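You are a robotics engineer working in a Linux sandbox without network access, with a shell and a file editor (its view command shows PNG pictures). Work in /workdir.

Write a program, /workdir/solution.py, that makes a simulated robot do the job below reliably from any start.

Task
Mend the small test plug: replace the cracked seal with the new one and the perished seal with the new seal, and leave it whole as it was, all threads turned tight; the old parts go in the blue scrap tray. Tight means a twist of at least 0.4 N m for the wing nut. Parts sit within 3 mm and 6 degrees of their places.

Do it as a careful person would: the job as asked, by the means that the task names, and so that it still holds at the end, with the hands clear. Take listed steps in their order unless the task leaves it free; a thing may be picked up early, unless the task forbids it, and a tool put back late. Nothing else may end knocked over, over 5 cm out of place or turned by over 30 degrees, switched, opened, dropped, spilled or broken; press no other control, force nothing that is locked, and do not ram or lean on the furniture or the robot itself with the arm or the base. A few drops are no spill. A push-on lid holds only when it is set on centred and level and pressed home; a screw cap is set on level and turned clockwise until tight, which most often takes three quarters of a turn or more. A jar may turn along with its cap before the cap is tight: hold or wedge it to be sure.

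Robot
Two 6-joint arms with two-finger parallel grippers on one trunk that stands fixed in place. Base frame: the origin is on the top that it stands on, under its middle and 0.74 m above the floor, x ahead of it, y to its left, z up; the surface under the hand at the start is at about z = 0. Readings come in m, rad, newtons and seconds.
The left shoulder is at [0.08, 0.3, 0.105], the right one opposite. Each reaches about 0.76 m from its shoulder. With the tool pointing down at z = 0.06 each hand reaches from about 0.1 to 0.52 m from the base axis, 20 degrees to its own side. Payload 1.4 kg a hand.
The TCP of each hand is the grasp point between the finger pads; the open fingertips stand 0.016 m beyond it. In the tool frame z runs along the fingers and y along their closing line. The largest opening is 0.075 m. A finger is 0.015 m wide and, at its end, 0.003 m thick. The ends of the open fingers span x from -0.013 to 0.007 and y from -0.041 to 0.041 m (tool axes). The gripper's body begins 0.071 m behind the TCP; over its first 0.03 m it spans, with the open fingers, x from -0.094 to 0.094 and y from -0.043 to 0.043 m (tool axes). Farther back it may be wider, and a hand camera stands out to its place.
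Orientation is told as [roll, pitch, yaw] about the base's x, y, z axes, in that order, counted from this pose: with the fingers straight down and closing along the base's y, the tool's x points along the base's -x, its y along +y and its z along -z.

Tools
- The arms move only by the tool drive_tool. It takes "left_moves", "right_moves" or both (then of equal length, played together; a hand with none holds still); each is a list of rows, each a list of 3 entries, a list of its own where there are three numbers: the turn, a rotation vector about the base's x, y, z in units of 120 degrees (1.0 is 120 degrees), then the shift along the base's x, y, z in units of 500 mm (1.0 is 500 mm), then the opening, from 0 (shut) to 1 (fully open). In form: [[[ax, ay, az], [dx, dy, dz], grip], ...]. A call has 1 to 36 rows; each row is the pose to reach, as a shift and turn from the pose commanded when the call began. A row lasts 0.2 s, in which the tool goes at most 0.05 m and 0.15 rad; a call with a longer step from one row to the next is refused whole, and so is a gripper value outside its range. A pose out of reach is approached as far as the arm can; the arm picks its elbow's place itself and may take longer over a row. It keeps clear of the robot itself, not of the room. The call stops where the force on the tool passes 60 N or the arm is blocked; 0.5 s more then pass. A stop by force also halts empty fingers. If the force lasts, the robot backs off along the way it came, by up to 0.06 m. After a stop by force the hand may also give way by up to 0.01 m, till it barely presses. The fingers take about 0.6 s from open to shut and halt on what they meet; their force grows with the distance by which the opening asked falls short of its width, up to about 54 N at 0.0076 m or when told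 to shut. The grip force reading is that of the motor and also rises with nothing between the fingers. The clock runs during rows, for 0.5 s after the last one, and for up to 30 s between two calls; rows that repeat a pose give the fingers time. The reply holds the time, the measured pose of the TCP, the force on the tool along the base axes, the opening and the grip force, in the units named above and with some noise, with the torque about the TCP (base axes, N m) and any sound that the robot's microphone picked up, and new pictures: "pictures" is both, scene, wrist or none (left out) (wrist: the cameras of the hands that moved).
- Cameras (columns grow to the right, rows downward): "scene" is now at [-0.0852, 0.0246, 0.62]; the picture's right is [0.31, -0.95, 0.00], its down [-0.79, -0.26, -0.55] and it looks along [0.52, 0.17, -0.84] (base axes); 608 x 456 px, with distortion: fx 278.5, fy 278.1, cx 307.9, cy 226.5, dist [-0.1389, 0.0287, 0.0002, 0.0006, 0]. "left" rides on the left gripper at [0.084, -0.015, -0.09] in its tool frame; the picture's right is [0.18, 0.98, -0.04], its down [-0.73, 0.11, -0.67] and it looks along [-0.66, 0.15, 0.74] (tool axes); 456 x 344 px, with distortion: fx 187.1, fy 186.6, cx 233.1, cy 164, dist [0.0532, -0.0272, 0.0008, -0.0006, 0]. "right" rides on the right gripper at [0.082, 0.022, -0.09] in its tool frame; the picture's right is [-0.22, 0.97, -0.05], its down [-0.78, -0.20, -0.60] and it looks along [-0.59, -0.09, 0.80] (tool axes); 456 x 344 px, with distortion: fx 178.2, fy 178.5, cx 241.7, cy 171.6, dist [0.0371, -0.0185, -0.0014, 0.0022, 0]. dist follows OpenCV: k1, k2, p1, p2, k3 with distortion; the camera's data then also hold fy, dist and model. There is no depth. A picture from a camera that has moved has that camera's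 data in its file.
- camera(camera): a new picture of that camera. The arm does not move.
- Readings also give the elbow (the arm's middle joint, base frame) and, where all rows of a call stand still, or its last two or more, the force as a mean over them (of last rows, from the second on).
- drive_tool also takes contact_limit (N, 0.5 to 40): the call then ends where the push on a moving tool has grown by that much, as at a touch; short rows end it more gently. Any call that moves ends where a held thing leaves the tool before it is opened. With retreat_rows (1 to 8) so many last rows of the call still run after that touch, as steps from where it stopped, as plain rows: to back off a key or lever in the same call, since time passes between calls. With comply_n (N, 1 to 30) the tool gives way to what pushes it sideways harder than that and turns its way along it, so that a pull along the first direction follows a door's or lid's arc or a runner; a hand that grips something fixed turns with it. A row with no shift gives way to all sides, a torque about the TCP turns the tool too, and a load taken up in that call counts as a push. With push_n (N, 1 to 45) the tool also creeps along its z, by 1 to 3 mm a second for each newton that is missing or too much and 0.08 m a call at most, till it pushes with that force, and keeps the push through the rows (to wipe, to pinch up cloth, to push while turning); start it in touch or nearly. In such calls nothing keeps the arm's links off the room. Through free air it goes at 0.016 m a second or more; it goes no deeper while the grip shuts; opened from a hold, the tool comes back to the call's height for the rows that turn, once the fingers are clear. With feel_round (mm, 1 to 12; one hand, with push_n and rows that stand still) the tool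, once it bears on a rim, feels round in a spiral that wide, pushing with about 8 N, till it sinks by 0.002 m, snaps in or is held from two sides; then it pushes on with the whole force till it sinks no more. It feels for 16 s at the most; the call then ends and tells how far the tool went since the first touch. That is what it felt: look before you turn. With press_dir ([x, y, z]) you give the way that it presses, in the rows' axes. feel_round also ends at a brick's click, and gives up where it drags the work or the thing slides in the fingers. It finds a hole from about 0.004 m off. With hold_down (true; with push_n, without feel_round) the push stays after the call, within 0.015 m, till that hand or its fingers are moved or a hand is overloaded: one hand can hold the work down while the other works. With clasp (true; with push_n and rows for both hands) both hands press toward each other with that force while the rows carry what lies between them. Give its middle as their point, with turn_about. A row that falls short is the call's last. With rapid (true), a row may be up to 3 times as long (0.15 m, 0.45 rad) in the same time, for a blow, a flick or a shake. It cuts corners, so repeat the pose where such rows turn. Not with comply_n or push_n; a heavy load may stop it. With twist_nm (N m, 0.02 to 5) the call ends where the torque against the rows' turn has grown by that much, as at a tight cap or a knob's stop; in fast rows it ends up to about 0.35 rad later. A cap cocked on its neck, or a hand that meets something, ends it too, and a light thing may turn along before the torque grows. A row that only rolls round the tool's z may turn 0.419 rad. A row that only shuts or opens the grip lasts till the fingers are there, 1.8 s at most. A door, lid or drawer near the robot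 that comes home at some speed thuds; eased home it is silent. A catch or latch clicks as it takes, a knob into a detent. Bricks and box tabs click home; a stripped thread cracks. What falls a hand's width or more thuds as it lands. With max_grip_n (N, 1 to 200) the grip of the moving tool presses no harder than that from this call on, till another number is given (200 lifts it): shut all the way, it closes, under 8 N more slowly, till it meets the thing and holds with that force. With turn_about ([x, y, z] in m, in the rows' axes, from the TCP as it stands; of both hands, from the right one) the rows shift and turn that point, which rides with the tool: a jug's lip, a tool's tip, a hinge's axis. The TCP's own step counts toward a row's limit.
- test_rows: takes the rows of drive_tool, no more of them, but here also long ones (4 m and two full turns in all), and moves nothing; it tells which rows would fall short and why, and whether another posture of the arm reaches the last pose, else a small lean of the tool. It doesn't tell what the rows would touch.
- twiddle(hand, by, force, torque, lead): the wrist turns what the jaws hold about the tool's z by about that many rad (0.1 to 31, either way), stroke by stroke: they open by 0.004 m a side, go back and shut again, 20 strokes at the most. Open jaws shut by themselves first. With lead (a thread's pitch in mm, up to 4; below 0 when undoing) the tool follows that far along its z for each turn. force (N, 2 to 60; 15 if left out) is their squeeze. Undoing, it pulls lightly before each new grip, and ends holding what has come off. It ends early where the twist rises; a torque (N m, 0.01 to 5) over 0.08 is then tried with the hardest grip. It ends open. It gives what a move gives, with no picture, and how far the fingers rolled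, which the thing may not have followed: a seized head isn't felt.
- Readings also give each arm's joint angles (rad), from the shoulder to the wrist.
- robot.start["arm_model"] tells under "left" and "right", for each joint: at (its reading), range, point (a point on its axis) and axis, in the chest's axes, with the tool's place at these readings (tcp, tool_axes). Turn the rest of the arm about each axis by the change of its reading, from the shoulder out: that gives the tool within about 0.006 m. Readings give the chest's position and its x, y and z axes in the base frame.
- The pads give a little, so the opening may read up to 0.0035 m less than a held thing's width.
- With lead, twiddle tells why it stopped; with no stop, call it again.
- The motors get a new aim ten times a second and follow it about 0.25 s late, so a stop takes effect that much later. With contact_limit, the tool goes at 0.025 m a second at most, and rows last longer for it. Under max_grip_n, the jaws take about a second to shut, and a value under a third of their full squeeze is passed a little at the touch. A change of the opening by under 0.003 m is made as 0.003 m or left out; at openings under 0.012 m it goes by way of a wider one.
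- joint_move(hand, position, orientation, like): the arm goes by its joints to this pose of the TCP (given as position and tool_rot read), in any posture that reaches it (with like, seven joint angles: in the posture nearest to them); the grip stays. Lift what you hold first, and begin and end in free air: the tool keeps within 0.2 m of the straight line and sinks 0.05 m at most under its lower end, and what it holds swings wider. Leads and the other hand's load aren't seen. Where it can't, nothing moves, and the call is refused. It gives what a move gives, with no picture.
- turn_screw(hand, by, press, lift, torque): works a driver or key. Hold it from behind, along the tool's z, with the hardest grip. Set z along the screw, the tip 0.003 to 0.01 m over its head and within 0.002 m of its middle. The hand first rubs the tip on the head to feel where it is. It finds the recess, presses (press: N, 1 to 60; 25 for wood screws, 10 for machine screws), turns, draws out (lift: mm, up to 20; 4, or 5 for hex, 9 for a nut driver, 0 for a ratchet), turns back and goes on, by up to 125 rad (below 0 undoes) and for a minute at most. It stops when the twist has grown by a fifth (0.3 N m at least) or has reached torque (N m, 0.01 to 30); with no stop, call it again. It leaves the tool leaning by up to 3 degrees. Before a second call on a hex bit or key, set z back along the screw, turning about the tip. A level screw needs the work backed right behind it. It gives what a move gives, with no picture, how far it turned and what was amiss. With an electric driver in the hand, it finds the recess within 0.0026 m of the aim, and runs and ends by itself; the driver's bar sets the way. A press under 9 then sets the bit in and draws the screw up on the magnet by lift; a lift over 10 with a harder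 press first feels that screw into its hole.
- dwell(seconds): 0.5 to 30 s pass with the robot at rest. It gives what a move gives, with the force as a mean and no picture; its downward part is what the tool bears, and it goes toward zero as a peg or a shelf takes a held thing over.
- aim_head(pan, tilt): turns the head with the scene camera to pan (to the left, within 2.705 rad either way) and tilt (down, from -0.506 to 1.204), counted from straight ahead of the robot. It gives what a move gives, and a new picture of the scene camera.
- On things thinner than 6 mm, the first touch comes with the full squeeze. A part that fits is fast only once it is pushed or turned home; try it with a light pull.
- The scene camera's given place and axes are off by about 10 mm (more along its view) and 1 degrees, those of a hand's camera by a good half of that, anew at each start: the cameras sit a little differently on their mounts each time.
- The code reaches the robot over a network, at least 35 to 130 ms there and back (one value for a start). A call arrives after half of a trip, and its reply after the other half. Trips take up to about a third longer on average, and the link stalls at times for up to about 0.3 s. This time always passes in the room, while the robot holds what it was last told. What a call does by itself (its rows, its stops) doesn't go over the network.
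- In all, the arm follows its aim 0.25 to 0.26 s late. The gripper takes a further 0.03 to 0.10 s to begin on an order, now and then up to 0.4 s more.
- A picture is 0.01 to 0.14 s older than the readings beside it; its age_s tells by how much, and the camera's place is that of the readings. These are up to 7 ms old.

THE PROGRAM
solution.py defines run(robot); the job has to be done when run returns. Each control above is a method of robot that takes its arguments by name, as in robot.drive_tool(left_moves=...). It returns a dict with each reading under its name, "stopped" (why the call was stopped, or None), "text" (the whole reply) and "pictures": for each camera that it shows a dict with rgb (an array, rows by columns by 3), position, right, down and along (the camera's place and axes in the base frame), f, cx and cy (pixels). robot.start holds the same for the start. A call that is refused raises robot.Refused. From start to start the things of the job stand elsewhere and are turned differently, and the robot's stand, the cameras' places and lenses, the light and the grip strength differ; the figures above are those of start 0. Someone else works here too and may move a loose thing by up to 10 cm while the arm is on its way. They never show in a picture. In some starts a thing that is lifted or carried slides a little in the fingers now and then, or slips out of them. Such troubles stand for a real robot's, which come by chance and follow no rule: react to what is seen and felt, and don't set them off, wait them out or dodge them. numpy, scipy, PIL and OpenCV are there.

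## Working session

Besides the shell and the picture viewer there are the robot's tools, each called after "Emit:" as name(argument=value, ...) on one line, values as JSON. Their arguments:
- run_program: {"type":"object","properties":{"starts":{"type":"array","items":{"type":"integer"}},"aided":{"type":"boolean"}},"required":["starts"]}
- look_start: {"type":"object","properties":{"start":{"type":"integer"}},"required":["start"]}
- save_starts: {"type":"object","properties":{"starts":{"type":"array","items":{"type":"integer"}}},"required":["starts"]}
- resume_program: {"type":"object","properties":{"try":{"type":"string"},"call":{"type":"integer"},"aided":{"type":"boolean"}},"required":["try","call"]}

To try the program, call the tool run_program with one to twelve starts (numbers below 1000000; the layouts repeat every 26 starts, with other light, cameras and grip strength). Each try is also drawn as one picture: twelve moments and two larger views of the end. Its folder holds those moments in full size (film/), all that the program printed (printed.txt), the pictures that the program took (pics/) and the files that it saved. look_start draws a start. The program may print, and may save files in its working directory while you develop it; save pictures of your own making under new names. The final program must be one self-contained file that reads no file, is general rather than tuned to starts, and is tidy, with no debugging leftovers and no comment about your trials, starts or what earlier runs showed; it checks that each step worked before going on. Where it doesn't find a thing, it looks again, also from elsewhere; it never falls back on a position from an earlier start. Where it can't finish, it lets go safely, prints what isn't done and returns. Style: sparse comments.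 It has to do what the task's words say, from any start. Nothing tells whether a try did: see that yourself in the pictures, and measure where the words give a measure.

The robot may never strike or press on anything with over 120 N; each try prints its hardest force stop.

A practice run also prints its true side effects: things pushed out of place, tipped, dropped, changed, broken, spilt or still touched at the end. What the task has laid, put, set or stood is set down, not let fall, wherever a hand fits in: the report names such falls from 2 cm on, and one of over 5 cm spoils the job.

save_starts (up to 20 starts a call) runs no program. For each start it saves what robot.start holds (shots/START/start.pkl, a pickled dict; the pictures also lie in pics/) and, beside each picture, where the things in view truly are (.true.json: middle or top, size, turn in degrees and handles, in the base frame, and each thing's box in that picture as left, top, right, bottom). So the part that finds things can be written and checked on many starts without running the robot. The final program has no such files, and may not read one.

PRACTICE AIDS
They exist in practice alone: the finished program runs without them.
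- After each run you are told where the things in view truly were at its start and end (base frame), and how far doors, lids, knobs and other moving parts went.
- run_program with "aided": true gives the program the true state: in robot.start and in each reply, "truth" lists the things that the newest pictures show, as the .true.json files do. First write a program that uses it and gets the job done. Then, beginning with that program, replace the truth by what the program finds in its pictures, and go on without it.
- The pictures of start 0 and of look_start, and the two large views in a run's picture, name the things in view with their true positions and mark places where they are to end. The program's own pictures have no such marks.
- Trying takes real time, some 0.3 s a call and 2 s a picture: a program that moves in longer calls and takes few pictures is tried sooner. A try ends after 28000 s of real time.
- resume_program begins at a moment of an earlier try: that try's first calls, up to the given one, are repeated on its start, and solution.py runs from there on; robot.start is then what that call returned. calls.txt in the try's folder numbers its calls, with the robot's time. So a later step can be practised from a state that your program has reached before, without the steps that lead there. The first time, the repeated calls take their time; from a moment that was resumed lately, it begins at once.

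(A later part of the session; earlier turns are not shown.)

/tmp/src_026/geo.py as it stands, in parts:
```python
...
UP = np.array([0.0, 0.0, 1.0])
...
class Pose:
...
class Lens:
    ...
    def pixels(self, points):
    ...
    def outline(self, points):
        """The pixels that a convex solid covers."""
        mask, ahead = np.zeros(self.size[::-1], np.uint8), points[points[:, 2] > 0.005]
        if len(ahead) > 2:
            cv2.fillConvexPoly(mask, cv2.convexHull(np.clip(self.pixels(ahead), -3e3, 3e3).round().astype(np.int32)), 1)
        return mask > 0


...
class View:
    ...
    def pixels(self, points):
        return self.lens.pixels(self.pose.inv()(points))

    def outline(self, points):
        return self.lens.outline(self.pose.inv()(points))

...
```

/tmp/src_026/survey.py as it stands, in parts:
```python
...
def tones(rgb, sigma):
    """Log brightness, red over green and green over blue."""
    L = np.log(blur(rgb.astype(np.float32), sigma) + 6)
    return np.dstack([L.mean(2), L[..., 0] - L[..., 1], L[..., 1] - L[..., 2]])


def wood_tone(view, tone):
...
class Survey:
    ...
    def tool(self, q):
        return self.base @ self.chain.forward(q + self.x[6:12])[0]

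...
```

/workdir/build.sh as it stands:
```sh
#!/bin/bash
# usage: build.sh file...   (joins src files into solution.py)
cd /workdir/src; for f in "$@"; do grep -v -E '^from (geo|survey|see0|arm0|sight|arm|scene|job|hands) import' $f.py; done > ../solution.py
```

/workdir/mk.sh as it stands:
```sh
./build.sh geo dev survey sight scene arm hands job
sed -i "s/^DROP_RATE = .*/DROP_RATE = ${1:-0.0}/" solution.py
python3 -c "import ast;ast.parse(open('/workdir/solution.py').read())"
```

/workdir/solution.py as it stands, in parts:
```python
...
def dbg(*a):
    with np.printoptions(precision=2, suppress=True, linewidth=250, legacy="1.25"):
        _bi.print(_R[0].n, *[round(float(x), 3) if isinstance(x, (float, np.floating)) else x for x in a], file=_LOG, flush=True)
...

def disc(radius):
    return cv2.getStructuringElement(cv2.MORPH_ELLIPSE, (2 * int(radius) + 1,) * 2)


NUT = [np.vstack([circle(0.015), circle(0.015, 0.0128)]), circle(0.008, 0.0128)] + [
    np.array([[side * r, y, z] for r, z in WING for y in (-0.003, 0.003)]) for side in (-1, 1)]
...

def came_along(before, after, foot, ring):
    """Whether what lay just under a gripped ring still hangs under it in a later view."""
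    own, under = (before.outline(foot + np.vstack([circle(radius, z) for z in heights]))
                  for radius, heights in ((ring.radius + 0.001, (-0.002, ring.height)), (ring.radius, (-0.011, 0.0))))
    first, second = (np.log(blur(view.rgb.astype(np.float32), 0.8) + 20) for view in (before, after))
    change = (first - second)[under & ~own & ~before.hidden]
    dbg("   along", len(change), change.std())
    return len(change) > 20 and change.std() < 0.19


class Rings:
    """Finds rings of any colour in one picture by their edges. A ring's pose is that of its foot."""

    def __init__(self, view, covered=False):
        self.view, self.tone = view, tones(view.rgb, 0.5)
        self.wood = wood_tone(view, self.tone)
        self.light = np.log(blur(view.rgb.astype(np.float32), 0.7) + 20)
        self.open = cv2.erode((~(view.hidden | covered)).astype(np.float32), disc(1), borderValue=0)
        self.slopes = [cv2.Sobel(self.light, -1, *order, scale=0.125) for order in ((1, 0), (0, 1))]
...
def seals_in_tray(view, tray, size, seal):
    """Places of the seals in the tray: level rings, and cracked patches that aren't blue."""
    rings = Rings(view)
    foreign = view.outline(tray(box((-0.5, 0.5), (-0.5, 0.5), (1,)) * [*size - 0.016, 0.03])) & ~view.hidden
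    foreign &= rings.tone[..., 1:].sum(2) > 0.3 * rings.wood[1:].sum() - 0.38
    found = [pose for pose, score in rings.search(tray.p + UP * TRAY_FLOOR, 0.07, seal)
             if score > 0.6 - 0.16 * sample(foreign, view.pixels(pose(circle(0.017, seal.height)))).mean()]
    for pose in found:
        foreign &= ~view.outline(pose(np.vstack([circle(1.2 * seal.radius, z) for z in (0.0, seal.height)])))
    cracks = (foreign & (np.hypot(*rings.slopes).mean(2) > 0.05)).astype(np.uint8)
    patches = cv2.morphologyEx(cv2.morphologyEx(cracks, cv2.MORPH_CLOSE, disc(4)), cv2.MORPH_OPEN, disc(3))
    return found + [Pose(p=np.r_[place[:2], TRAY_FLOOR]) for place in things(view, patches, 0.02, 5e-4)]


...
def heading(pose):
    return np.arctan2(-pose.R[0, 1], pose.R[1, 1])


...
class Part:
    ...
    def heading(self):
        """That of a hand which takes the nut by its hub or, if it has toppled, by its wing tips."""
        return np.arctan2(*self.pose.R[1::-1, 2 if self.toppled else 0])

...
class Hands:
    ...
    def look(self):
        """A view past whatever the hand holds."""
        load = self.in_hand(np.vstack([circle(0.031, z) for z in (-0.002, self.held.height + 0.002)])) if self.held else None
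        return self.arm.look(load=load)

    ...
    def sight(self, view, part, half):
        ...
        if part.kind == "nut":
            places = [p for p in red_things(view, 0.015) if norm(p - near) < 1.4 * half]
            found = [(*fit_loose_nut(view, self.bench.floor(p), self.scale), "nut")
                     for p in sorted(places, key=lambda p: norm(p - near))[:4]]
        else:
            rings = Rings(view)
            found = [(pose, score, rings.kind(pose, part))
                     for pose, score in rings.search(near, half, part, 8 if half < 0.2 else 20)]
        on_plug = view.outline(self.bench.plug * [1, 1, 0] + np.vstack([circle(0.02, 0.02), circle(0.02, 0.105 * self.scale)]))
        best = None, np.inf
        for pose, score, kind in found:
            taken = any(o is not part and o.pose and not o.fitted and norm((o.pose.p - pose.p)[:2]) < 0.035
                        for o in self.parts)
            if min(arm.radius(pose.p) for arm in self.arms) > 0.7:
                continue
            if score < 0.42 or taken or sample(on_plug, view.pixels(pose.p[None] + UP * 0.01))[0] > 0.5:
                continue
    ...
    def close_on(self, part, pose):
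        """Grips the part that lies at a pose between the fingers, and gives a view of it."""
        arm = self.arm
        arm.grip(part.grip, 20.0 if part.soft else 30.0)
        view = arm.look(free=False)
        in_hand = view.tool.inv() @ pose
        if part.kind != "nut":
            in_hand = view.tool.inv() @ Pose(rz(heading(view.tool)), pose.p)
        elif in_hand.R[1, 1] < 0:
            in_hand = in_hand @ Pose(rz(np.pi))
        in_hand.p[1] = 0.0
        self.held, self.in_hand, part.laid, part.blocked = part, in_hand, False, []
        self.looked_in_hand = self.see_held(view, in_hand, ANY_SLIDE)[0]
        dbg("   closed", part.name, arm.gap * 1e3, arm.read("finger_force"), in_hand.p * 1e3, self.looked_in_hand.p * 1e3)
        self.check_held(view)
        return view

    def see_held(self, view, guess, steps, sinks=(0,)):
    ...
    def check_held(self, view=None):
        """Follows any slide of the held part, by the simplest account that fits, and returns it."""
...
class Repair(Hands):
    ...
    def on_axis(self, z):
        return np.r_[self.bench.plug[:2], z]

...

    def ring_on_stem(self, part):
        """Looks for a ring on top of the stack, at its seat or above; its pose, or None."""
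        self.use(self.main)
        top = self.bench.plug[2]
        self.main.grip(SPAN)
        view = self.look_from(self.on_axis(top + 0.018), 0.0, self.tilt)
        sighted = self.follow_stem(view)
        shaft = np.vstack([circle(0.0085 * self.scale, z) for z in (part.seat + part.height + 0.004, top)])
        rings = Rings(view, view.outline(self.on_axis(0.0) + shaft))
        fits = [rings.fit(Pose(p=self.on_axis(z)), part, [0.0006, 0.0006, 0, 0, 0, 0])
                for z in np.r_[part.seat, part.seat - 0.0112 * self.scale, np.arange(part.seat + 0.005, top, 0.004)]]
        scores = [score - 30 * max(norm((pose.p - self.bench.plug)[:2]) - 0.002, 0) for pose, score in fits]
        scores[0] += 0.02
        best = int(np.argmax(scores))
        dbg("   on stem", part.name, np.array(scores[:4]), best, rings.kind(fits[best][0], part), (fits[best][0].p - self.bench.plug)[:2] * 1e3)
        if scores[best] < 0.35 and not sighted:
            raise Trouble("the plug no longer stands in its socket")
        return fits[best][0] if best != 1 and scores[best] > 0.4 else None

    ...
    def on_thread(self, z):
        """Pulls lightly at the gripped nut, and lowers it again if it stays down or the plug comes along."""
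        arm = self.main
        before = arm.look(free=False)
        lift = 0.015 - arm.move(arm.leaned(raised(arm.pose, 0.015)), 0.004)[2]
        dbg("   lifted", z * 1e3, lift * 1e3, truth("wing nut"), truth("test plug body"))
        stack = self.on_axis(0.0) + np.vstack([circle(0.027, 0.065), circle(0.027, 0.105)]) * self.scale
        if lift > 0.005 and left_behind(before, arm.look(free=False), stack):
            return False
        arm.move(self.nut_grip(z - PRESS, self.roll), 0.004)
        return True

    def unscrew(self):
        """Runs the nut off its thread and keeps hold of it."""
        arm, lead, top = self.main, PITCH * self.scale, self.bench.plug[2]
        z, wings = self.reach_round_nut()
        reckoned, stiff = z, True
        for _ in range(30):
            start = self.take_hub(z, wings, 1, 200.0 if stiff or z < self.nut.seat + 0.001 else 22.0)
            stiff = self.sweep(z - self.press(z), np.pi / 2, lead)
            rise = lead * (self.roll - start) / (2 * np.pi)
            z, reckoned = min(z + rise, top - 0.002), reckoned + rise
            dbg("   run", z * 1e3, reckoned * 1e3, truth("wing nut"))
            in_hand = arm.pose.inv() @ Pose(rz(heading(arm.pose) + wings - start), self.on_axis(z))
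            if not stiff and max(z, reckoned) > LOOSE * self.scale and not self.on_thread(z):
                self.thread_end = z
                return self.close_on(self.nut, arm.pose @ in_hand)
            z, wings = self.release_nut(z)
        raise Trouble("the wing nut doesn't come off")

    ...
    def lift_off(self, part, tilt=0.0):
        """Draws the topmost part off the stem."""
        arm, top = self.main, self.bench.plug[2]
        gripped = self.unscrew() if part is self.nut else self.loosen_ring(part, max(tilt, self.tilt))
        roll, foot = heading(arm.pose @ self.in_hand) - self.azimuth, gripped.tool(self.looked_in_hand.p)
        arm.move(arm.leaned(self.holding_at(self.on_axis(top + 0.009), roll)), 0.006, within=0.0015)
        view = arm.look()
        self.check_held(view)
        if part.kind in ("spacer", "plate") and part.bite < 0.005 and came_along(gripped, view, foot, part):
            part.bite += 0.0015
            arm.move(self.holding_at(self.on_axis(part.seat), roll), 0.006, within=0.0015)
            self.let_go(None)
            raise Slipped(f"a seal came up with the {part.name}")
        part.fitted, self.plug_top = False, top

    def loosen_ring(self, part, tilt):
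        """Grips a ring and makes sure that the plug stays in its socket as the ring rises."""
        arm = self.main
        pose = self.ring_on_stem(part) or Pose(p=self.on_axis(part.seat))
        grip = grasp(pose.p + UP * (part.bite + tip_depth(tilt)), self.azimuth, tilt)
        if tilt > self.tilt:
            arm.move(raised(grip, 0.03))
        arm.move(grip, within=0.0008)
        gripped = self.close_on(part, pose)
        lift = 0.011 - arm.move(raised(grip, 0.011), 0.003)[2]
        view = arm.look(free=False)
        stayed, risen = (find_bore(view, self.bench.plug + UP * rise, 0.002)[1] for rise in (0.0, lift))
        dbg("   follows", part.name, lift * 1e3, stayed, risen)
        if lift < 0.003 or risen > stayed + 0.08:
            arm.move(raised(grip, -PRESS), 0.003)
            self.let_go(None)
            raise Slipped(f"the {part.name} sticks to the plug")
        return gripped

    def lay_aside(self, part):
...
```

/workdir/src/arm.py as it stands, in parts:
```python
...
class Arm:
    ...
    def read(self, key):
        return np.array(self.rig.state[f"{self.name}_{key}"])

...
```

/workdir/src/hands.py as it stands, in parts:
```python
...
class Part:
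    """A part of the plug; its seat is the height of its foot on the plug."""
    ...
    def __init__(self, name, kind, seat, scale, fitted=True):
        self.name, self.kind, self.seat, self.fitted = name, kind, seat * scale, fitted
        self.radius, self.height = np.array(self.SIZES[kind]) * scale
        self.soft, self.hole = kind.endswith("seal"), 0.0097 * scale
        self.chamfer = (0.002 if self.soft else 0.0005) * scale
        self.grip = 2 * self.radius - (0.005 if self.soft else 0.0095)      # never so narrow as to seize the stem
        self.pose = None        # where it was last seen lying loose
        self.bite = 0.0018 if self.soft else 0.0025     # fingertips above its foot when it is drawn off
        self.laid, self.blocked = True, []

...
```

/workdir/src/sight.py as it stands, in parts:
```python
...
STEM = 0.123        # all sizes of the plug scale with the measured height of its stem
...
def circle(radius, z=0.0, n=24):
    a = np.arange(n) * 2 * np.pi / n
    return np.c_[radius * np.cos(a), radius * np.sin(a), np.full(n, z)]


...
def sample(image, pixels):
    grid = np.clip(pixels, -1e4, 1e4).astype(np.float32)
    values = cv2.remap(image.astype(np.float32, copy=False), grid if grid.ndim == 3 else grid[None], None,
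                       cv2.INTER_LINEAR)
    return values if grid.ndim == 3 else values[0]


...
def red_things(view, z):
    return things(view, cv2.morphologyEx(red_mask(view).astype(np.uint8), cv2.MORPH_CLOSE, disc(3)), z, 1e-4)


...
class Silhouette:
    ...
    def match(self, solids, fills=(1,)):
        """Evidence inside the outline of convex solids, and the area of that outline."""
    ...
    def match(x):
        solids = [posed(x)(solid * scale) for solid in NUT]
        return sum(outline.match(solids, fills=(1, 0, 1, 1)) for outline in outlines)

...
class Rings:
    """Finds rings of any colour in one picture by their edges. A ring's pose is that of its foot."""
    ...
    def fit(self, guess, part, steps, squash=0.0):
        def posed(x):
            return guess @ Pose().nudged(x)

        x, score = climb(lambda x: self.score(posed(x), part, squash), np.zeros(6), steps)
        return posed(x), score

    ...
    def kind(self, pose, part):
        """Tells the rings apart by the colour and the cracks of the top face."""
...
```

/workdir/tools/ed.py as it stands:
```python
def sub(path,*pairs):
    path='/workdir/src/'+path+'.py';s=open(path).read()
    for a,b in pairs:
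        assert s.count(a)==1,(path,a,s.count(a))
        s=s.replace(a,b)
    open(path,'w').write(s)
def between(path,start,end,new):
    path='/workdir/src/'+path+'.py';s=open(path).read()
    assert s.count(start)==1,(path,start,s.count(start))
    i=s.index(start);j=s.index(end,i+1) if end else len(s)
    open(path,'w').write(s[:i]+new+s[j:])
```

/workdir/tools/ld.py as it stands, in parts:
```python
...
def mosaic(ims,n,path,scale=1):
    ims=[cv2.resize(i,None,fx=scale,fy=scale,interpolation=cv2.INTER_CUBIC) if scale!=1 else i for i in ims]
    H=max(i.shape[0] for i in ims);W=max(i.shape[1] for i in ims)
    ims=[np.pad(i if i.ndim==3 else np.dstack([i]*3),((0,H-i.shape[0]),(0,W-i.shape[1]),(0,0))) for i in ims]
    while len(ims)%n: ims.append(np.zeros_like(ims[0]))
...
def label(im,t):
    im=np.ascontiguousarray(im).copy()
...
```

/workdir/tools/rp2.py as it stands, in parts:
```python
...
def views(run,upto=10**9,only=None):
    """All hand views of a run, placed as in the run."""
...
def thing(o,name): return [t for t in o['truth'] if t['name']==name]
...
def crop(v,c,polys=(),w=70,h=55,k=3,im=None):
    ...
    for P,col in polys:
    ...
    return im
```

```bash
cd /workdir && cat > tools/t7.py <<'EOF'
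import sys,glob,re; sys.path.insert(0,'/workdir/tools')
from rp2 import *
builtins.dbg=lambda *a: None
ims=[]
for r in sys.argv[2:]:
    tr=open(f'/workdir/runs/{r}/trace.txt').read().split('\n')
    todo=[]
    for i,l in enumerate(tr):
        m=re.match(r'(\d+)\s+follows (yellow spacer|pressure plate)',l)
        if m:
            nxt=[x for x in tr[i+1:i+4] if ' held ' in x]
            cl=[x for x in tr[i-4:i] if ' closed ' in x][-1]
            v=[[float(t) for t in g.split()] for g in re.findall(r'\[(.*?)\]',cl)]
            if nxt: todo.append((int(nxt[0].split()[0]),int(cl.split()[0]),m.group(2),v))
    L,S,V=views(r,max(t[0] for t in todo),[t[k] for t in todo for k in (0,1)])
    st=[l for l in tr if ' stock ' in l][0].split(); scale=float(st[3])
    out=[]
    for n,n0,name,v in todo:
        view,before=V[n],V[n0]
        part=Part(name,'spacer' if 'spacer' in name else 'plate',0.0724 if 'spacer' in name else 0.0949,scale)
        seal=Part('s','old seal',0.06 if 'spacer' in name else 0.0824,scale)
        axis=before.tool(np.array(v[0])/1e3)*[1,1,0]
        held=view.tool(np.array(v[1])/1e3)
        cover=view.outline(held+np.vstack([circle(part.radius+0.002,z) for z in (-0.002,part.height)]))
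        cover|=view.outline(axis+np.vstack([circle(0.0085*scale,z) for z in (seal.seat+seal.height+0.004,STEM*scale)]))
        rings=Rings(view,cover)
        fits=[rings.fit(Pose(p=axis+UP*z),seal,[0.0006,0.0006,0,0,0,0]) for z in (seal.seat,seal.seat-0.0112*scale)]
        out.append(f"{name[-6:]} {fits[0][1]:.2f} {fits[1][1]:.2f} {rings.kind(fits[0][0],seal)[:3]}")
        ims.append(label(crop(view,view.pixels(axis+UP*(seal.seat+0.02)),w=55,h=55,k=2),r[-7:]+' '+out[-1][7:]))
    print(r,' | '.join(out),flush=True)
mosaic(ims,6,f'/workdir/view/{sys.argv[1]}.png')
EOF
(python3 tools/t7.py a 027_start83 027_start76 027_start80 027_start2 026_start83 > /tmp/o1 2>&1 &) ; python3 tools/t7.py b $(cd runs; ls -d 026_start{69,74,75,76,77,79,80,81,82} 025*) ; sleep 2; cat /tmp/o1
```

```text
025_start49  plate 0.47 0.38 old | spacer 0.49 0.38 old
025_start64  plate 0.48 0.43 old | spacer 0.45 0.40 old
025_start66  plate 0.44 0.40 old | spacer 0.45 0.40 old
025_start69  plate 0.38 0.39 old | spacer 0.46 0.43 old
025_start70  plate 0.45 0.41 old | spacer 0.47 0.43 old
025_start71  plate 0.46 0.42 old | spacer 0.45 0.43 old
025_start72  plate 0.46 0.41 spa | spacer 0.47 0.41 old
027_start83  plate 0.47 0.44 old | spacer 0.46 0.53 pla | spacer 0.46 0.52 pla
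027_start76  plate 0.41 0.42 old | spacer 0.47 0.50 pla | spacer 0.47 0.50 pla
027_start80  plate 0.47 0.41 old | spacer 0.42 0.50 old | spacer 0.41 0.49 pla | spacer 0.46 0.40 old
027_start2  plate 0.45 0.40 old | spacer 0.48 0.45 old
026_start83  plate 0.48 0.44 old | spacer 0.46 0.53 plaTraceback (most recent call last):
  File "/workdir/tools/t7.py", line 19, in <module>
    view,before=V[n],V[n0]
                ~^^^
KeyError: 262
```

```bash
cd /workdir && cat > /tmp/e2.py <<'EOF'
import sys; sys.path.insert(0,'/workdir/tools')
from ed import *
between('sight','def came_along','class Rings:','')
sub('hands',('self.bite = 0.0018 if self.soft else 0.0025 ','self.bite = 0.0018 if self.soft else 0.0028 '),
('''        """Grips the part that lies at a pose between the fingers, and gives a view of it."""''','''        """Grips the part that lies at a pose between the fingers."""'''),
('''        self.check_held(view)
        return view
''','''        self.check_held(view)
'''))
sub('job',('''                return self.close_on(self.nut, arm.pose @ in_hand)
''','''                self.close_on(self.nut, arm.pose @ in_hand)
                return
'''),
('''        gripped = self.close_on(part, pose)
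''','''        self.close_on(part, pose)
'''),
('''        return gripped
''',''),
('''        gripped = self.unscrew() if part is self.nut else self.loosen_ring(part, max(tilt, self.tilt))
        roll, foot = heading(arm.pose @ self.in_hand) - self.azimuth, gripped.tool(self.looked_in_hand.p)
''','''        if part is self.nut:
            self.unscrew()
        else:
            self.loosen_ring(part, max(tilt, self.tilt))
        roll = heading(arm.pose @ self.in_hand) - self.azimuth
'''),
('''part.bite < 0.005 and came_along(gripped, view, foot, part):
            part.bite += 0.0015
''','''part.bite < 0.005 and self.seal_came_along(view):
            part.bite += 0.0012
'''),
('''    def ring_on_stem(self, part):
''','''    def fit_on_stem(self, view, part, above=(), covered=False):
        """Fits a ring at its seat, one place lower in the stack, and at some heights above."""
        shaft = cylinder(0.0085 * self.scale, part.seat + part.height + 0.004, self.bench.plug[2])
        rings = Rings(view, covered | view.outline(self.on_axis(0.0) + shaft))
        return [rings.fit(Pose(p=self.on_axis(z)), part, [0.0006, 0.0006, 0, 0, 0, 0])
                for z in (part.seat, part.seat - 0.0112 * self.scale, *above)]

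    def seal_came_along(self, view):
        ring = self.held
        covered = view.outline((view.tool @ self.looked_in_hand)(cylinder(ring.radius + 0.002, -0.002, ring.height)))
        (_, there), (_, gone) = self.fit_on_stem(view, self.parts[self.parts.index(ring) - 1], covered=covered)
        dbg("   along", there, gone)
        return gone > there + 0.015

    def ring_on_stem(self, part):
'''),
('''        shaft = np.vstack([circle(0.0085 * self.scale, z) for z in (part.seat + part.height + 0.004, top)])
        rings = Rings(view, view.outline(self.on_axis(0.0) + shaft))
        fits = [rings.fit(Pose(p=self.on_axis(z)), part, [0.0006, 0.0006, 0, 0, 0, 0])
                for z in np.r_[part.seat, part.seat - 0.0112 * self.scale, np.arange(part.seat + 0.005, top, 0.004)]]
''','''        fits = self.fit_on_stem(view, part, np.arange(part.seat + 0.005, top, 0.004))
'''),
(''' best, rings.kind(fits[best][0], part), ''',''' best, '''),
('''np.vstack([circle(0.027, 0.065), circle(0.027, 0.105)])''','cylinder(0.027, 0.065, 0.105)'),
)
sub('sight',('''def disc(radius):''','''def cylinder(radius, low, high):
    return np.vstack([circle(radius, low), circle(radius, high)])


def disc(radius):'''),
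('np.vstack([circle(0.015), circle(0.015, 0.0128)])','cylinder(0.015, 0.0, 0.0128)'),
('np.vstack([circle(1.2 * seal.radius, z) for z in (0.0, seal.height)])','cylinder(1.2 * seal.radius, 0.0, seal.height)'))
sub('hands',('np.vstack([circle(0.031, z) for z in (-0.002, self.held.height + 0.002)])','cylinder(0.031, -0.002, self.held.height + 0.002)'),
('np.vstack([circle(0.02, 0.02), circle(0.02, 0.105 * self.scale)])','cylinder(0.02, 0.02, 0.105 * self.scale)'))
EOF
python3 /tmp/e2.py && bash mk.sh && sed -i 's/self.bite = 0.0018 if self.soft else 0.0028 /self.bite = 0.0018 if self.soft else -0.003 /' solution.py && grep -n "self.bite =" solution.py
```

```text
1129:        self.bite = 0.0018 if self.soft else -0.003     # fingertips above its foot when it is drawn off
```

Emit:
run_program(starts=[76,83], aided=true)

```text
start 76: the program ran to its end; ended at 1118 s after 918 calls; force stops 0; side effects: none; picture: runs/028_start76/film.png
truly, at the start (base frame, m): new seal middle [0.14, 0.182, 0.005]; yellow spacer middle [0.246, 0.186, 0.073], turned -134.0 degrees; new seal middle [0.192, 0.057, 0.005]; pressure plate middle [0.246, 0.186, 0.095], turned -134.0 degrees; wing nut middle [0.246, 0.186, 0.115], turned -134.0 degrees; cracked seal middle [0.246, 0.186, 0.062]; perished seal middle [0.246, 0.186, 0.084]; blue scrap tray inside top [0.465, 0.39, 0.003], turned -134.0 degrees; blue scrap tray middle [0.465, 0.39, 0.014], turned -134.0 degrees; test plug body middle [0.246, 0.186, 0.072], turned -134.0 degrees; leaflet middle [0.373, -0.077, 0.129], turned -142.0 degrees
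truly, at the end (base frame, m): new seal middle [0.248, 0.186, 0.063]; yellow spacer middle [0.246, 0.186, 0.073], turned 158.0 degrees; new seal middle [0.247, 0.187, 0.084]; pressure plate middle [0.246, 0.186, 0.095], turned -129.0 degrees; wing nut middle [0.246, 0.186, 0.115], turned -70.0 degrees; cracked seal middle [0.484, 0.408, 0.009]; perished seal middle [0.439, 0.363, 0.009]; test plug body middle [0.246, 0.186, 0.072], turned -136.0 degrees; leaflet middle [0.373, -0.077, 0.129], turned -142.0 degrees; blue scrap tray middle [0.466, 0.39, 0.014], turned -134.0 degrees
The plug is mended and tight, and the old seals are in the scrap tray.

start 83: the program ran to its end; ended at 1046 s after 803 calls; force stops 0; side effects: none; picture: runs/028_start83/film.png
truly, at the start (base frame, m): new seal middle [0.222, 0.022, 0.002]; yellow spacer middle [0.36, 0.186, 0.07], turned -140.0 degrees; new seal middle [0.453, 0.094, 0.002]; pressure plate middle [0.36, 0.186, 0.091], turned -140.0 degrees; wing nut middle [0.36, 0.186, 0.111], turned -140.0 degrees; cracked seal middle [0.36, 0.186, 0.059]; perished seal middle [0.36, 0.186, 0.08]; blue scrap tray inside top [0.509, 0.336, 0.0], turned -139.0 degrees; test plug body middle [0.36, 0.186, 0.069], turned -140.0 degrees; blue scrap tray middle [0.509, 0.336, 0.012], turned -139.0 degrees; leaflet middle [0.609, 0.014, 0.132], turned -142.0 degrees
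truly, at the end (base frame, m): new seal middle [0.361, 0.187, 0.08]; yellow spacer middle [0.36, 0.186, 0.07], turned -81.0 degrees; new seal middle [0.36, 0.186, 0.059]; pressure plate middle [0.36, 0.186, 0.091], turned -94.0 degrees; wing nut middle [0.36, 0.186, 0.111], turned -94.0 degrees; cracked seal middle [0.544, 0.363, 0.007]; perished seal middle [0.485, 0.316, 0.007]; blue scrap tray inside top [0.509, 0.336, 0.0], turned -139.0 degrees; test plug body middle [0.36, 0.186, 0.069], turned -142.0 degrees; blue scrap tray middle [0.509, 0.336, 0.012], turned -139.0 degrees
The plug is mended and tight, and the old seals are in the scrap tray.
```

```bash
cd /workdir && for r in 76 83; do echo == $r; grep -E "along|SLIPPED|pick " runs/028_start$r/trace.txt | cut -c1-150| head -30; done; bash mk.sh; grep -n "self.bite =" solution.py; cat tools/off.py
```

```text
== 76
235    along 0.433 0.428
307    along 0.474 0.502
310 SLIPPED a seal came up with the yellow spacer [([0.245, 0.186, 0.076], -131.0, 4)]
335    along 0.479 0.51
338 SLIPPED a seal came up with the yellow spacer [([0.246, 0.186, 0.074], -131.0, 0)]
366    along 0.474 0.497
369 SLIPPED a seal came up with the yellow spacer [([0.246, 0.186, 0.074], -131.0, 0)]
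397    along 0.483 0.502
400 SLIPPED a seal came up with the yellow spacer [([0.246, 0.186, 0.074], -132.0, 0)]
428    along 0.405 0.386
482 pick lower new seal left [150.5  188.75   0.  ] 0.945 0.0 -1.2
496 pick lower new seal left [140. 183.   0.] 0.645 0.45 0.827
539 pick lower new seal left [344.75 461.     0.  ] 0.0 0.0 -0.0
579 pick yellow spacer left [381.75 170.5    0.  ] 0.262 0.0 1.2
617 pick upper new seal left [200.75  65.25   0.  ] 0.0 0.0 -0.0
688 pick pressure plate left [261.75 365.     0.  ] 0.0 0.0 -0.0
727 pick wing nut left [358.24 258.2    0.  ] 0.232 0.0 -0.029
== 83
228    along 0.492 0.422
304    along 0.451 0.52
307 SLIPPED a seal came up with the yellow spacer [([0.36, 0.186, 0.07], -67.0, 0)]
332    along 0.456 0.52
335 SLIPPED a seal came up with the yellow spacer [([0.36, 0.186, 0.07], -66.0, 0)]
363    along 0.49 0.455
391 SLIPPED the cracked seal sticks to the plug [([0.359, 0.187, 0.059], None, None)]
443 pick lower new seal left [448.25  93.     0.  ] 0.837 0.0 0.8
488 pick yellow spacer left [237.75 112.75   0.  ] 0.0 0.0 -0.0
528 pick upper new seal left [221.  22.   0.] 0.0 0.0 -0.0
595 pick pressure plate left [319.75  54.     0.  ] 0.003 0.0 -0.0
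636 pick wing nut left [290.4 303.8   0. ] 0.002 0.0 0.015
1129:        self.bite = 0.0018 if self.soft else 0.0028     # fingertips above its foot when it is drawn off
import sys,glob; sys.path.insert(0,'/workdir/tools')
from ld import *
for r in sys.argv[1:]:
    L=load('/workdir/'+r)
    D={}
    for n in range(len(L)-150,len(L)):
        t=L[n][2].get('truth') or []
        b=[x['centre'] for x in t if x['name']=='test plug body']
        if not b: continue
        for x in t:
            if x['name'] in('new seal',):
                d=np.array(x['centre'])-b[0]
                D.setdefault((x['name'],d[2]>0),[]).append(d[:2]*1e3)
    print(r,*[f"{k[0]}{int(k[1])} {np.linalg.norm(np.mean(v,0)):.1f}" for k,v in sorted(D.items())])
```

Emit:
run_program(starts=[84,85,87,88,89,90,91,92,93,94,95,96], aided=true)

```text
start 84: the program ran to its end; ended at 13 s after 11 calls; force stops 0; side effects: none; picture: runs/029_start84/film.png
truly, at the start (base frame, m): new seal middle [0.265, 0.181, 0.004]; yellow spacer middle [0.37, 0.166, 0.073], turned -128.0 degrees; new seal middle [0.308, -0.103, 0.004]; pressure plate middle [0.37, 0.166, 0.095], turned -129.0 degrees; wing nut middle [0.37, 0.166, 0.115], turned -129.0 degrees; cracked seal middle [0.37, 0.167, 0.062]; perished seal middle [0.37, 0.167, 0.084]; blue scrap tray inside top [0.447, 0.388, 0.002], turned -98.0 degrees; test plug body middle [0.37, 0.166, 0.072], turned -129.0 degrees; blue scrap tray middle [0.447, 0.388, 0.012], turned -98.0 degrees; leaflet middle [0.621, 0.066, 0.129], turned -134.0 degrees
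truly, at the end (base frame, m): new seal middle [0.265, 0.181, 0.004]; yellow spacer middle [0.37, 0.166, 0.073], turned -128.0 degrees; new seal middle [0.308, -0.103, 0.004]; pressure plate middle [0.37, 0.166, 0.095], turned -129.0 degrees; wing nut middle [0.37, 0.166, 0.115], turned -129.0 degrees; cracked seal middle [0.37, 0.167, 0.062]; perished seal middle [0.37, 0.167, 0.084]; blue scrap tray inside top [0.447, 0.388, 0.002], turned -98.0 degrees; test plug body middle [0.37, 0.166, 0.072], turned -129.0 degrees; blue scrap tray middle [0.447, 0.388, 0.012], turned -98.0 degrees; leaflet middle [0.621, 0.066, 0.129], turned -134.0 degrees
Stopped: the test plug can't be found.
Not done: the whole repair.

start 85: the program ran to its end; ended at 1036 s after 904 calls; force stops 0; side effects: none; picture: runs/029_start85/film.png
truly, at the start (base frame, m): new seal middle [0.291, -0.065, -0.004]; yellow spacer middle [0.382, -0.048, 0.063], turned -84.0 degrees; new seal middle [0.51, -0.302, -0.004]; pressure plate middle [0.382, -0.048, 0.084], turned -84.0 degrees; wing nut middle [0.382, -0.048, 0.104], turned -84.0 degrees; cracked seal middle [0.382, -0.047, 0.053]; perished seal middle [0.382, -0.047, 0.074]; blue scrap tray inside top [0.317, 0.249, -0.006], turned -51.0 degrees; blue scrap tray middle [0.317, 0.249, 0.004], turned -51.0 degrees; test plug body middle [0.382, -0.048, 0.063], turned -84.0 degrees; leaflet middle [0.657, -0.091, 0.129], turned -91.0 degrees
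truly, at the end (base frame, m): new seal middle [0.382, -0.049, 0.074]; yellow spacer middle [0.382, -0.047, 0.063], turned -28.0 degrees; new seal middle [0.382, -0.047, 0.053]; pressure plate middle [0.382, -0.048, 0.084], turned -22.0 degrees; wing nut middle [0.382, -0.048, 0.104], turned -4.0 degrees; cracked seal middle [0.336, 0.226, 0.0]; perished seal middle [0.295, 0.275, 0.0]; blue scrap tray inside top [0.317, 0.249, -0.006], turned -51.0 degrees; blue scrap tray middle [0.317, 0.249, 0.004], turned -51.0 degrees; test plug body middle [0.382, -0.048, 0.063], turned -87.0 degrees
The plug is mended and tight, and the old seals are in the scrap tray.

start 87: the program ran to its end; ended at 1033 s after 755 calls; force stops 0; side effects: none; picture: runs/029_start87/film.png
truly, at the start (base frame, m): new seal middle [0.155, 0.229, 0.004]; yellow spacer middle [0.296, 0.165, 0.07], turned -129.0 degrees; new seal middle [0.371, 0.049, 0.004]; pressure plate middle [0.296, 0.165, 0.091], turned -129.0 degrees; wing nut middle [0.296, 0.165, 0.111], turned -129.0 degrees; cracked seal middle [0.296, 0.165, 0.06]; perished seal middle [0.296, 0.165, 0.081]; blue scrap tray inside top [0.494, 0.347, 0.002], turned -125.0 degrees; blue scrap tray middle [0.494, 0.347, 0.013], turned -125.0 degrees; test plug body middle [0.296, 0.165, 0.069], turned -129.0 degrees; leaflet middle [0.537, -0.043, 0.123], turned -128.0 degrees
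truly, at the end (base frame, m): new seal middle [0.295, 0.165, 0.06]; yellow spacer middle [0.296, 0.165, 0.07], turned -65.0 degrees; new seal middle [0.297, 0.166, 0.081]; pressure plate middle [0.295, 0.165, 0.091], turned -84.0 degrees; wing nut middle [0.296, 0.165, 0.111], turned -44.0 degrees; cracked seal middle [0.516, 0.375, 0.008]; perished seal middle [0.465, 0.326, 0.008]; blue scrap tray inside top [0.494, 0.347, 0.002], turned -125.0 degrees; test plug body middle [0.296, 0.165, 0.069], turned -131.0 degrees; blue scrap tray middle [0.494, 0.347, 0.013], turned -125.0 degrees; leaflet middle [0.537, -0.043, 0.123], turned -128.0 degrees
The plug is mended and tight, and the old seals are in the scrap tray.

start 88: the program ran to its end; ended at 1172 s after 911 calls; force stops 0; side effects: none; picture: runs/029_start88/film.png
truly, at the start (base frame, m): new seal middle [0.4, -0.029, 0.007]; yellow spacer middle [0.343, 0.064, 0.083], turned -84.0 degrees; new seal middle [0.375, -0.294, 0.007]; pressure plate middle [0.343, 0.064, 0.107], turned -84.0 degrees; wing nut middle [0.343, 0.064, 0.13], turned -84.0 degrees; cracked seal middle [0.343, 0.065, 0.071]; perished seal middle [0.343, 0.065, 0.095]; blue scrap tray inside top [0.269, 0.33, 0.004], turned -105.0 degrees; blue scrap tray middle [0.269, 0.33, 0.014], turned -105.0 degrees; test plug body middle [0.343, 0.064, 0.082], turned -84.0 degrees; leaflet middle [0.561, 0.058, 0.124], turned -93.0 degrees
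truly, at the end (base frame, m): new seal middle [0.343, 0.065, 0.071]; yellow spacer middle [0.343, 0.064, 0.083], turned -86.0 degrees; new seal middle [0.344, 0.063, 0.095]; pressure plate middle [0.343, 0.064, 0.108], turned -89.0 degrees; wing nut middle [0.343, 0.064, 0.13], turned 0.0 degrees; cracked seal middle [0.281, 0.363, 0.011]; perished seal middle [0.26, 0.296, 0.011]; blue scrap tray inside top [0.27, 0.333, 0.004], turned -105.0 degrees; blue scrap tray middle [0.27, 0.333, 0.014], turned -105.0 degrees; test plug body middle [0.343, 0.064, 0.082], turned -85.0 degrees; leaflet middle [0.561, 0.058, 0.124], turned -93.0 degrees
The plug is mended and tight, and the old seals are in the scrap tray.

start 89: the program ran to its end; ended at 1008 s after 762 calls; force stops 0; side effects: none; picture: runs/029_start89/film.png
truly, at the start (base frame, m): new seal middle [0.227, 0.035, -0.002]; yellow spacer middle [0.356, 0.214, 0.068], turned -141.0 degrees; new seal middle [0.327, 0.054, -0.002]; pressure plate middle [0.356, 0.214, 0.09], turned -141.0 degrees; wing nut middle [0.356, 0.214, 0.111], turned -141.0 degrees; cracked seal middle [0.356, 0.214, 0.057]; perished seal middle [0.356, 0.214, 0.079]; blue scrap tray inside top [0.457, 0.373, -0.005], turned -132.0 degrees; test plug body middle [0.356, 0.214, 0.067], turned -141.0 degrees; blue scrap tray middle [0.457, 0.373, 0.005], turned -132.0 degrees; leaflet middle [0.649, 0.043, 0.119], turned -141.0 degrees
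truly, at the end (base frame, m): new seal middle [0.355, 0.215, 0.079]; yellow spacer middle [0.356, 0.215, 0.068], turned -130.0 degrees; new seal middle [0.356, 0.214, 0.057]; pressure plate middle [0.356, 0.214, 0.09], turned -117.0 degrees; wing nut middle [0.356, 0.214, 0.111], turned -150.0 degrees; cracked seal middle [0.476, 0.395, 0.001]; perished seal middle [0.435, 0.348, 0.001]; blue scrap tray inside top [0.457, 0.373, -0.005], turned -132.0 degrees; test plug body middle [0.356, 0.214, 0.067], turned -143.0 degrees; blue scrap tray middle [0.457, 0.373, 0.005], turned -132.0 degrees
The plug is mended and tight, and the old seals are in the scrap tray.

start 90: the program ran to its end; ended at 65 s after 81 calls; force stops 0; side effects: none; picture: runs/029_start90/film.png
truly, at the start (base frame, m): new seal middle [0.445, -0.213, -0.003]; yellow spacer middle [0.366, -0.055, 0.07], turned -83.0 degrees; new seal middle [0.233, -0.048, -0.003]; pressure plate middle [0.366, -0.055, 0.093], turned -83.0 degrees; wing nut middle [0.366, -0.055, 0.115], turned -83.0 degrees; cracked seal middle [0.366, -0.055, 0.059]; perished seal middle [0.366, -0.055, 0.082]; blue scrap tray inside top [0.346, 0.21, -0.005], turned -59.0 degrees; blue scrap tray middle [0.346, 0.21, 0.006], turned -59.0 degrees; test plug body middle [0.366, -0.055, 0.069], turned -83.0 degrees; leaflet middle [0.651, -0.055, 0.126], turned -90.0 degrees
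truly, at the end (base frame, m): new seal middle [0.445, -0.213, -0.003]; yellow spacer middle [0.366, -0.055, 0.07], turned -83.0 degrees; new seal middle [0.233, -0.048, -0.003]; pressure plate middle [0.366, -0.055, 0.093], turned -83.0 degrees; wing nut middle [0.366, -0.055, 0.115], turned -83.0 degrees; cracked seal middle [0.366, -0.055, 0.059]; perished seal middle [0.366, -0.055, 0.082]; blue scrap tray inside top [0.346, 0.21, -0.005], turned -59.0 degrees; blue scrap tray middle [0.346, 0.21, 0.006], turned -59.0 degrees; test plug body middle [0.366, -0.055, 0.069], turned -83.0 degrees
Stopped: the plug's stem can't be made out.
Not done: the whole repair.

start 91: the program ran to its end; ended at 1166 s after 907 calls; force stops 0; side effects: none; picture: runs/029_start91/film.png
truly, at the start (base frame, m): new seal middle [0.306, 0.137, 0.003]; yellow spacer middle [0.357, 0.206, 0.07], turned -137.0 degrees; new seal middle [0.224, 0.23, 0.003]; pressure plate middle [0.357, 0.206, 0.091], turned -137.0 degrees; wing nut middle [0.357, 0.206, 0.111], turned -137.0 degrees; cracked seal middle [0.357, 0.206, 0.059]; perished seal middle [0.357, 0.206, 0.081]; blue scrap tray inside top [0.419, 0.367, 0.001], turned -122.0 degrees; test plug body middle [0.357, 0.206, 0.069], turned -137.0 degrees; blue scrap tray middle [0.419, 0.367, 0.012], turned -122.0 degrees; leaflet middle [0.578, 0.06, 0.126], turned -130.0 degrees
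truly, at the end (base frame, m): new seal middle [0.356, 0.205, 0.081]; yellow spacer middle [0.357, 0.206, 0.07], turned -20.0 degrees; new seal middle [0.357, 0.206, 0.059]; pressure plate middle [0.357, 0.206, 0.091], turned -52.0 degrees; wing nut middle [0.357, 0.206, 0.111], turned -58.0 degrees; cracked seal middle [0.436, 0.392, 0.007]; perished seal middle [0.392, 0.341, 0.007]; blue scrap tray inside top [0.419, 0.367, 0.001], turned -122.0 degrees; test plug body middle [0.357, 0.206, 0.069], turned -139.0 degrees; blue scrap tray middle [0.419, 0.367, 0.012], turned -122.0 degrees; leaflet middle [0.578, 0.06, 0.126], turned -130.0 degrees
The plug is mended and tight, and the old seals are in the scrap tray.

start 92: the program ran to its end; ended at 1082 s after 823 calls; force stops 0; side effects: none; picture: runs/029_start92/film.png
truly, at the start (base frame, m): new seal middle [0.111, 0.101, 0.004]; yellow spacer middle [0.394, 0.139, 0.076], turned -140.0 degrees; new seal middle [0.25, 0.146, 0.004]; pressure plate middle [0.394, 0.139, 0.099], turned -140.0 degrees; wing nut middle [0.394, 0.139, 0.12], turned -140.0 degrees; cracked seal middle [0.395, 0.139, 0.065]; perished seal middle [0.395, 0.139, 0.087]; blue scrap tray inside top [0.54, 0.369, 0.002], turned -175.0 degrees; test plug body middle [0.394, 0.139, 0.075], turned -140.0 degrees; blue scrap tray middle [0.54, 0.369, 0.013], turned -175.0 degrees; leaflet middle [0.526, -0.077, 0.125], turned -130.0 degrees
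truly, at the end (base frame, m): new seal middle [0.394, 0.138, 0.087]; yellow spacer middle [0.394, 0.139, 0.076], turned -107.0 degrees; new seal middle [0.393, 0.139, 0.065]; pressure plate middle [0.394, 0.139, 0.099], turned -119.0 degrees; wing nut middle [0.394, 0.139, 0.12], turned -148.0 degrees; cracked seal middle [0.57, 0.382, 0.008]; perished seal middle [0.503, 0.364, 0.008]; blue scrap tray inside top [0.54, 0.369, 0.002], turned -175.0 degrees; test plug body middle [0.394, 0.139, 0.075], turned -142.0 degrees; blue scrap tray middle [0.54, 0.369, 0.013], turned -175.0 degrees; leaflet middle [0.526, -0.077, 0.125], turned -130.0 degrees
The plug is mended and tight, and the old seals are in the scrap tray.

start 93: the program ran to its end; ended at 986 s after 787 calls; force stops 0; side effects: none; picture: runs/029_start93/film.png
truly, at the start (base frame, m): new seal middle [0.139, 0.259, -0.003]; yellow spacer middle [0.318, 0.131, 0.064], turned -137.0 degrees; new seal middle [0.456, 0.187, -0.003]; pressure plate middle [0.318, 0.131, 0.085], turned -137.0 degrees; wing nut middle [0.318, 0.131, 0.105], turned -137.0 degrees; cracked seal middle [0.318, 0.132, 0.053]; perished seal middle [0.318, 0.132, 0.074]; blue scrap tray inside top [0.536, 0.299, -0.005], turned -104.0 degrees; blue scrap tray middle [0.536, 0.299, 0.006], turned -104.0 degrees; test plug body middle [0.318, 0.131, 0.063], turned -137.0 degrees; leaflet middle [0.496, -0.048, 0.115], turned -135.0 degrees
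truly, at the end (base frame, m): new seal middle [0.316, 0.133, 0.074]; yellow spacer middle [0.318, 0.131, 0.064], turned -72.0 degrees; new seal middle [0.318, 0.13, 0.053]; pressure plate middle [0.318, 0.131, 0.085], turned -97.0 degrees; wing nut middle [0.318, 0.131, 0.105], turned -132.0 degrees; cracked seal middle [0.539, 0.332, 0.001]; perished seal middle [0.524, 0.266, 0.001]; blue scrap tray inside top [0.536, 0.299, -0.005], turned -104.0 degrees; test plug body middle [0.318, 0.131, 0.063], turned -140.0 degrees; blue scrap tray middle [0.536, 0.299, 0.006], turned -104.0 degrees; leaflet middle [0.496, -0.048, 0.115], turned -135.0 degrees
The plug is mended and tight, and the old seals are in the scrap tray.

start 94: the program ran to its end; ended at 1045 s after 859 calls; force stops 0; side effects: none; picture: runs/029_start94/film.png
truly, at the start (base frame, m): new seal middle [0.201, -0.116, 0.0]; yellow spacer middle [0.356, -0.034, 0.068], turned -87.0 degrees; new seal middle [0.475, -0.189, 0.0]; pressure plate middle [0.356, -0.034, 0.09], turned -87.0 degrees; wing nut middle [0.356, -0.034, 0.11], turned -87.0 degrees; cracked seal middle [0.356, -0.033, 0.057]; perished seal middle [0.356, -0.033, 0.079]; blue scrap tray inside top [0.398, 0.237, -0.002], turned -48.0 degrees; blue scrap tray middle [0.398, 0.237, 0.009], turned -48.0 degrees; test plug body middle [0.356, -0.034, 0.067], turned -87.0 degrees; leaflet middle [0.648, -0.124, 0.135], turned -80.0 degrees
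truly, at the end (base frame, m): new seal middle [0.355, -0.035, 0.079]; yellow spacer middle [0.356, -0.033, 0.068], turned -47.0 degrees; new seal middle [0.355, -0.035, 0.057]; pressure plate middle [0.356, -0.034, 0.09], turned -59.0 degrees; wing nut middle [0.356, -0.034, 0.11], turned -136.0 degrees; cracked seal middle [0.42, 0.212, 0.004]; perished seal middle [0.375, 0.261, 0.004]; blue scrap tray inside top [0.398, 0.237, -0.002], turned -48.0 degrees; blue scrap tray middle [0.398, 0.237, 0.009], turned -48.0 degrees; test plug body middle [0.356, -0.034, 0.067], turned -90.0 degrees; leaflet middle [0.648, -0.124, 0.135], turned -80.0 degrees
The plug is mended and tight, and the old seals are in the scrap tray.

start 95: the program ran to its end; ended at 1008 s after 794 calls; force stops 0; side effects: none; picture: runs/029_start95/film.png
truly, at the start (base frame, m): new seal middle [0.293, -0.007, 0.004]; yellow spacer middle [0.378, 0.142, 0.075], turned -130.0 degrees; new seal middle [0.224, 0.17, 0.004]; pressure plate middle [0.378, 0.142, 0.098], turned -130.0 degrees; wing nut middle [0.378, 0.142, 0.119], turned -130.0 degrees; cracked seal middle [0.378, 0.142, 0.064]; perished seal middle [0.378, 0.142, 0.086]; blue scrap tray inside top [0.495, 0.377, 0.001], turned -84.0 degrees; test plug body middle [0.378, 0.142, 0.074], turned -130.0 degrees; blue scrap tray middle [0.495, 0.377, 0.013], turned -84.0 degrees; leaflet middle [0.542, 0.01, 0.136], turned -137.0 degrees
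truly, at the end (base frame, m): new seal middle [0.38, 0.142, 0.087]; yellow spacer middle [0.378, 0.142, 0.075], turned -101.0 degrees; new seal middle [0.378, 0.142, 0.064]; pressure plate middle [0.378, 0.142, 0.098], turned -107.0 degrees; wing nut middle [0.378, 0.142, 0.119], turned 171.0 degrees; cracked seal middle [0.486, 0.411, 0.008]; perished seal middle [0.506, 0.346, 0.008]; blue scrap tray inside top [0.495, 0.377, 0.001], turned -84.0 degrees; test plug body middle [0.378, 0.142, 0.074], turned -133.0 degrees; blue scrap tray middle [0.495, 0.377, 0.013], turned -84.0 degrees; leaflet middle [0.542, 0.01, 0.136], turned -137.0 degrees
The plug is mended and tight, and the old seals are in the scrap tray.

start 96: the program ran to its end; ended at 993 s after 742 calls; force stops 0; side effects: none; picture: runs/029_start96/film.png
truly, at the start (base frame, m): new seal middle [0.299, -0.01, -0.002]; yellow spacer middle [0.392, 0.216, 0.067], turned -139.0 degrees; new seal middle [0.34, 0.066, -0.002]; pressure plate middle [0.392, 0.216, 0.089], turned -139.0 degrees; wing nut middle [0.392, 0.216, 0.109], turned -139.0 degrees; cracked seal middle [0.392, 0.216, 0.056]; perished seal middle [0.392, 0.216, 0.078]; blue scrap tray inside top [0.56, 0.314, -0.004], turned -162.0 degrees; test plug body middle [0.392, 0.216, 0.066], turned -139.0 degrees; blue scrap tray middle [0.56, 0.314, 0.007], turned -162.0 degrees; leaflet middle [0.619, 0.02, 0.127], turned -145.0 degrees
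truly, at the end (base frame, m): new seal middle [0.392, 0.216, 0.078]; yellow spacer middle [0.391, 0.216, 0.067], turned -142.0 degrees; new seal middle [0.392, 0.217, 0.056]; pressure plate middle [0.391, 0.216, 0.089], turned -144.0 degrees; wing nut middle [0.392, 0.216, 0.109], turned 166.0 degrees; cracked seal middle [0.587, 0.328, 0.002]; perished seal middle [0.528, 0.304, 0.002]; blue scrap tray inside top [0.56, 0.314, -0.004], turned -162.0 degrees; test plug body middle [0.392, 0.216, 0.066], turned -141.0 degrees; blue scrap tray middle [0.56, 0.314, 0.007], turned -162.0 degrees
The plug is mended and tight, and the old seals are in the scrap tray.
```

```bash
cd /workdir && cat runs/029_start90/trace.txt | cut -c1-220; python3 tools/off.py runs/029_start{85,87,88,89,91,92,93,94,95,96}; cat > /tmp/v1.py <<'EOF'
import sys; sys.path.insert(0,'/workdir/tools')
from rp2 import *
L,S,V=views('029_start84')
ims=[]
for n,v in list(V.items())[:2]:
    t=tones(v.rgb,.6);print(wood_tone(v,t), red_things(v,STEM))
    top=np.array(thing(L[0][2],'wing nut')[0]['centre'])
    px=v.pixels(top).round().astype(int)
    print((t[...,1]-.5*np.maximum(t[...,2],0))[px[1]-12:px[1]+12,px[0]-12:px[0]+12].max())
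    print(np.percentile(sample(tones(v.rgb,.8),v.pixels(top*[1,1,0]+circle(.04))),[20,50,80],axis=0))
    im=v.rgb.copy();ims.append(im)
L,S,V=views('029_start90',40)
vs=[v for v in V.values() if v.h!='scene']
ims+= [vs[3].rgb,vs[6].rgb]
mosaic(ims,2,'/workdir/view/a.png')
EOF
python3 /tmp/v1.py
```

```text
43 survey right [ 0.32 -0.24  0.  ] [ 4.07 -0.62  0.11  0.19  0.08  0.13  0.    0.45  0.3   4.58 -0.16 -0.39  3.66 -0.32 -1.05] [0, 184, 254, 203, 98, 168, 221, 281, 230] 2
43 stem (None, 3.0) [345.76 -55.82 105.31] 0.087
79 survey right [ 0.32 -0.24  0.  ] [ 4.04 -0.48  0.17  0.19  0.08  0.2   0.    0.45  0.31  4.59 -0.16 -0.45  3.71 -0.32 -1.06] [0, 184, 254, 203, 98, 168, 221, 281, 230] 2
79 stem (None, 3.0) [344.76 -55.67 106.56] 0.07
runs/029_start85 new seal0 0.8 new seal1 1.0
runs/029_start87 new seal0 0.8 new seal1 1.5
runs/029_start88 new seal0 1.0 new seal1 0.9
runs/029_start89 new seal0 0.0 new seal1 1.1
runs/029_start91 new seal0 0.2 new seal1 2.1
runs/029_start92 new seal0 1.0 new seal1 1.0
runs/029_start93 new seal0 1.0 new seal1 2.1
runs/029_start94 new seal0 1.0 new seal1 1.0
runs/029_start95 new seal0 0.0 new seal1 2.0
runs/029_start96 new seal0 0.9 new seal1 0.4
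[4.95 0.3  0.39] [array([0.48, 0.05, 0.12]), array([ 0.38, -0.  ,  0.12])]
0.34521294
[[ 4.49 -0.13 -0.11]
 [ 5.   -0.02  0.  ]
 [ 5.1   0.2   0.29]]
[4.95 0.3  0.39] [array([0.48, 0.05, 0.12]), array([ 0.38, -0.  ,  0.12])]
0.37819314
[[ 4.12 -0.14 -0.11]
 [ 4.94 -0.02 -0.  ]
 [ 5.08  0.22  0.25]]
```

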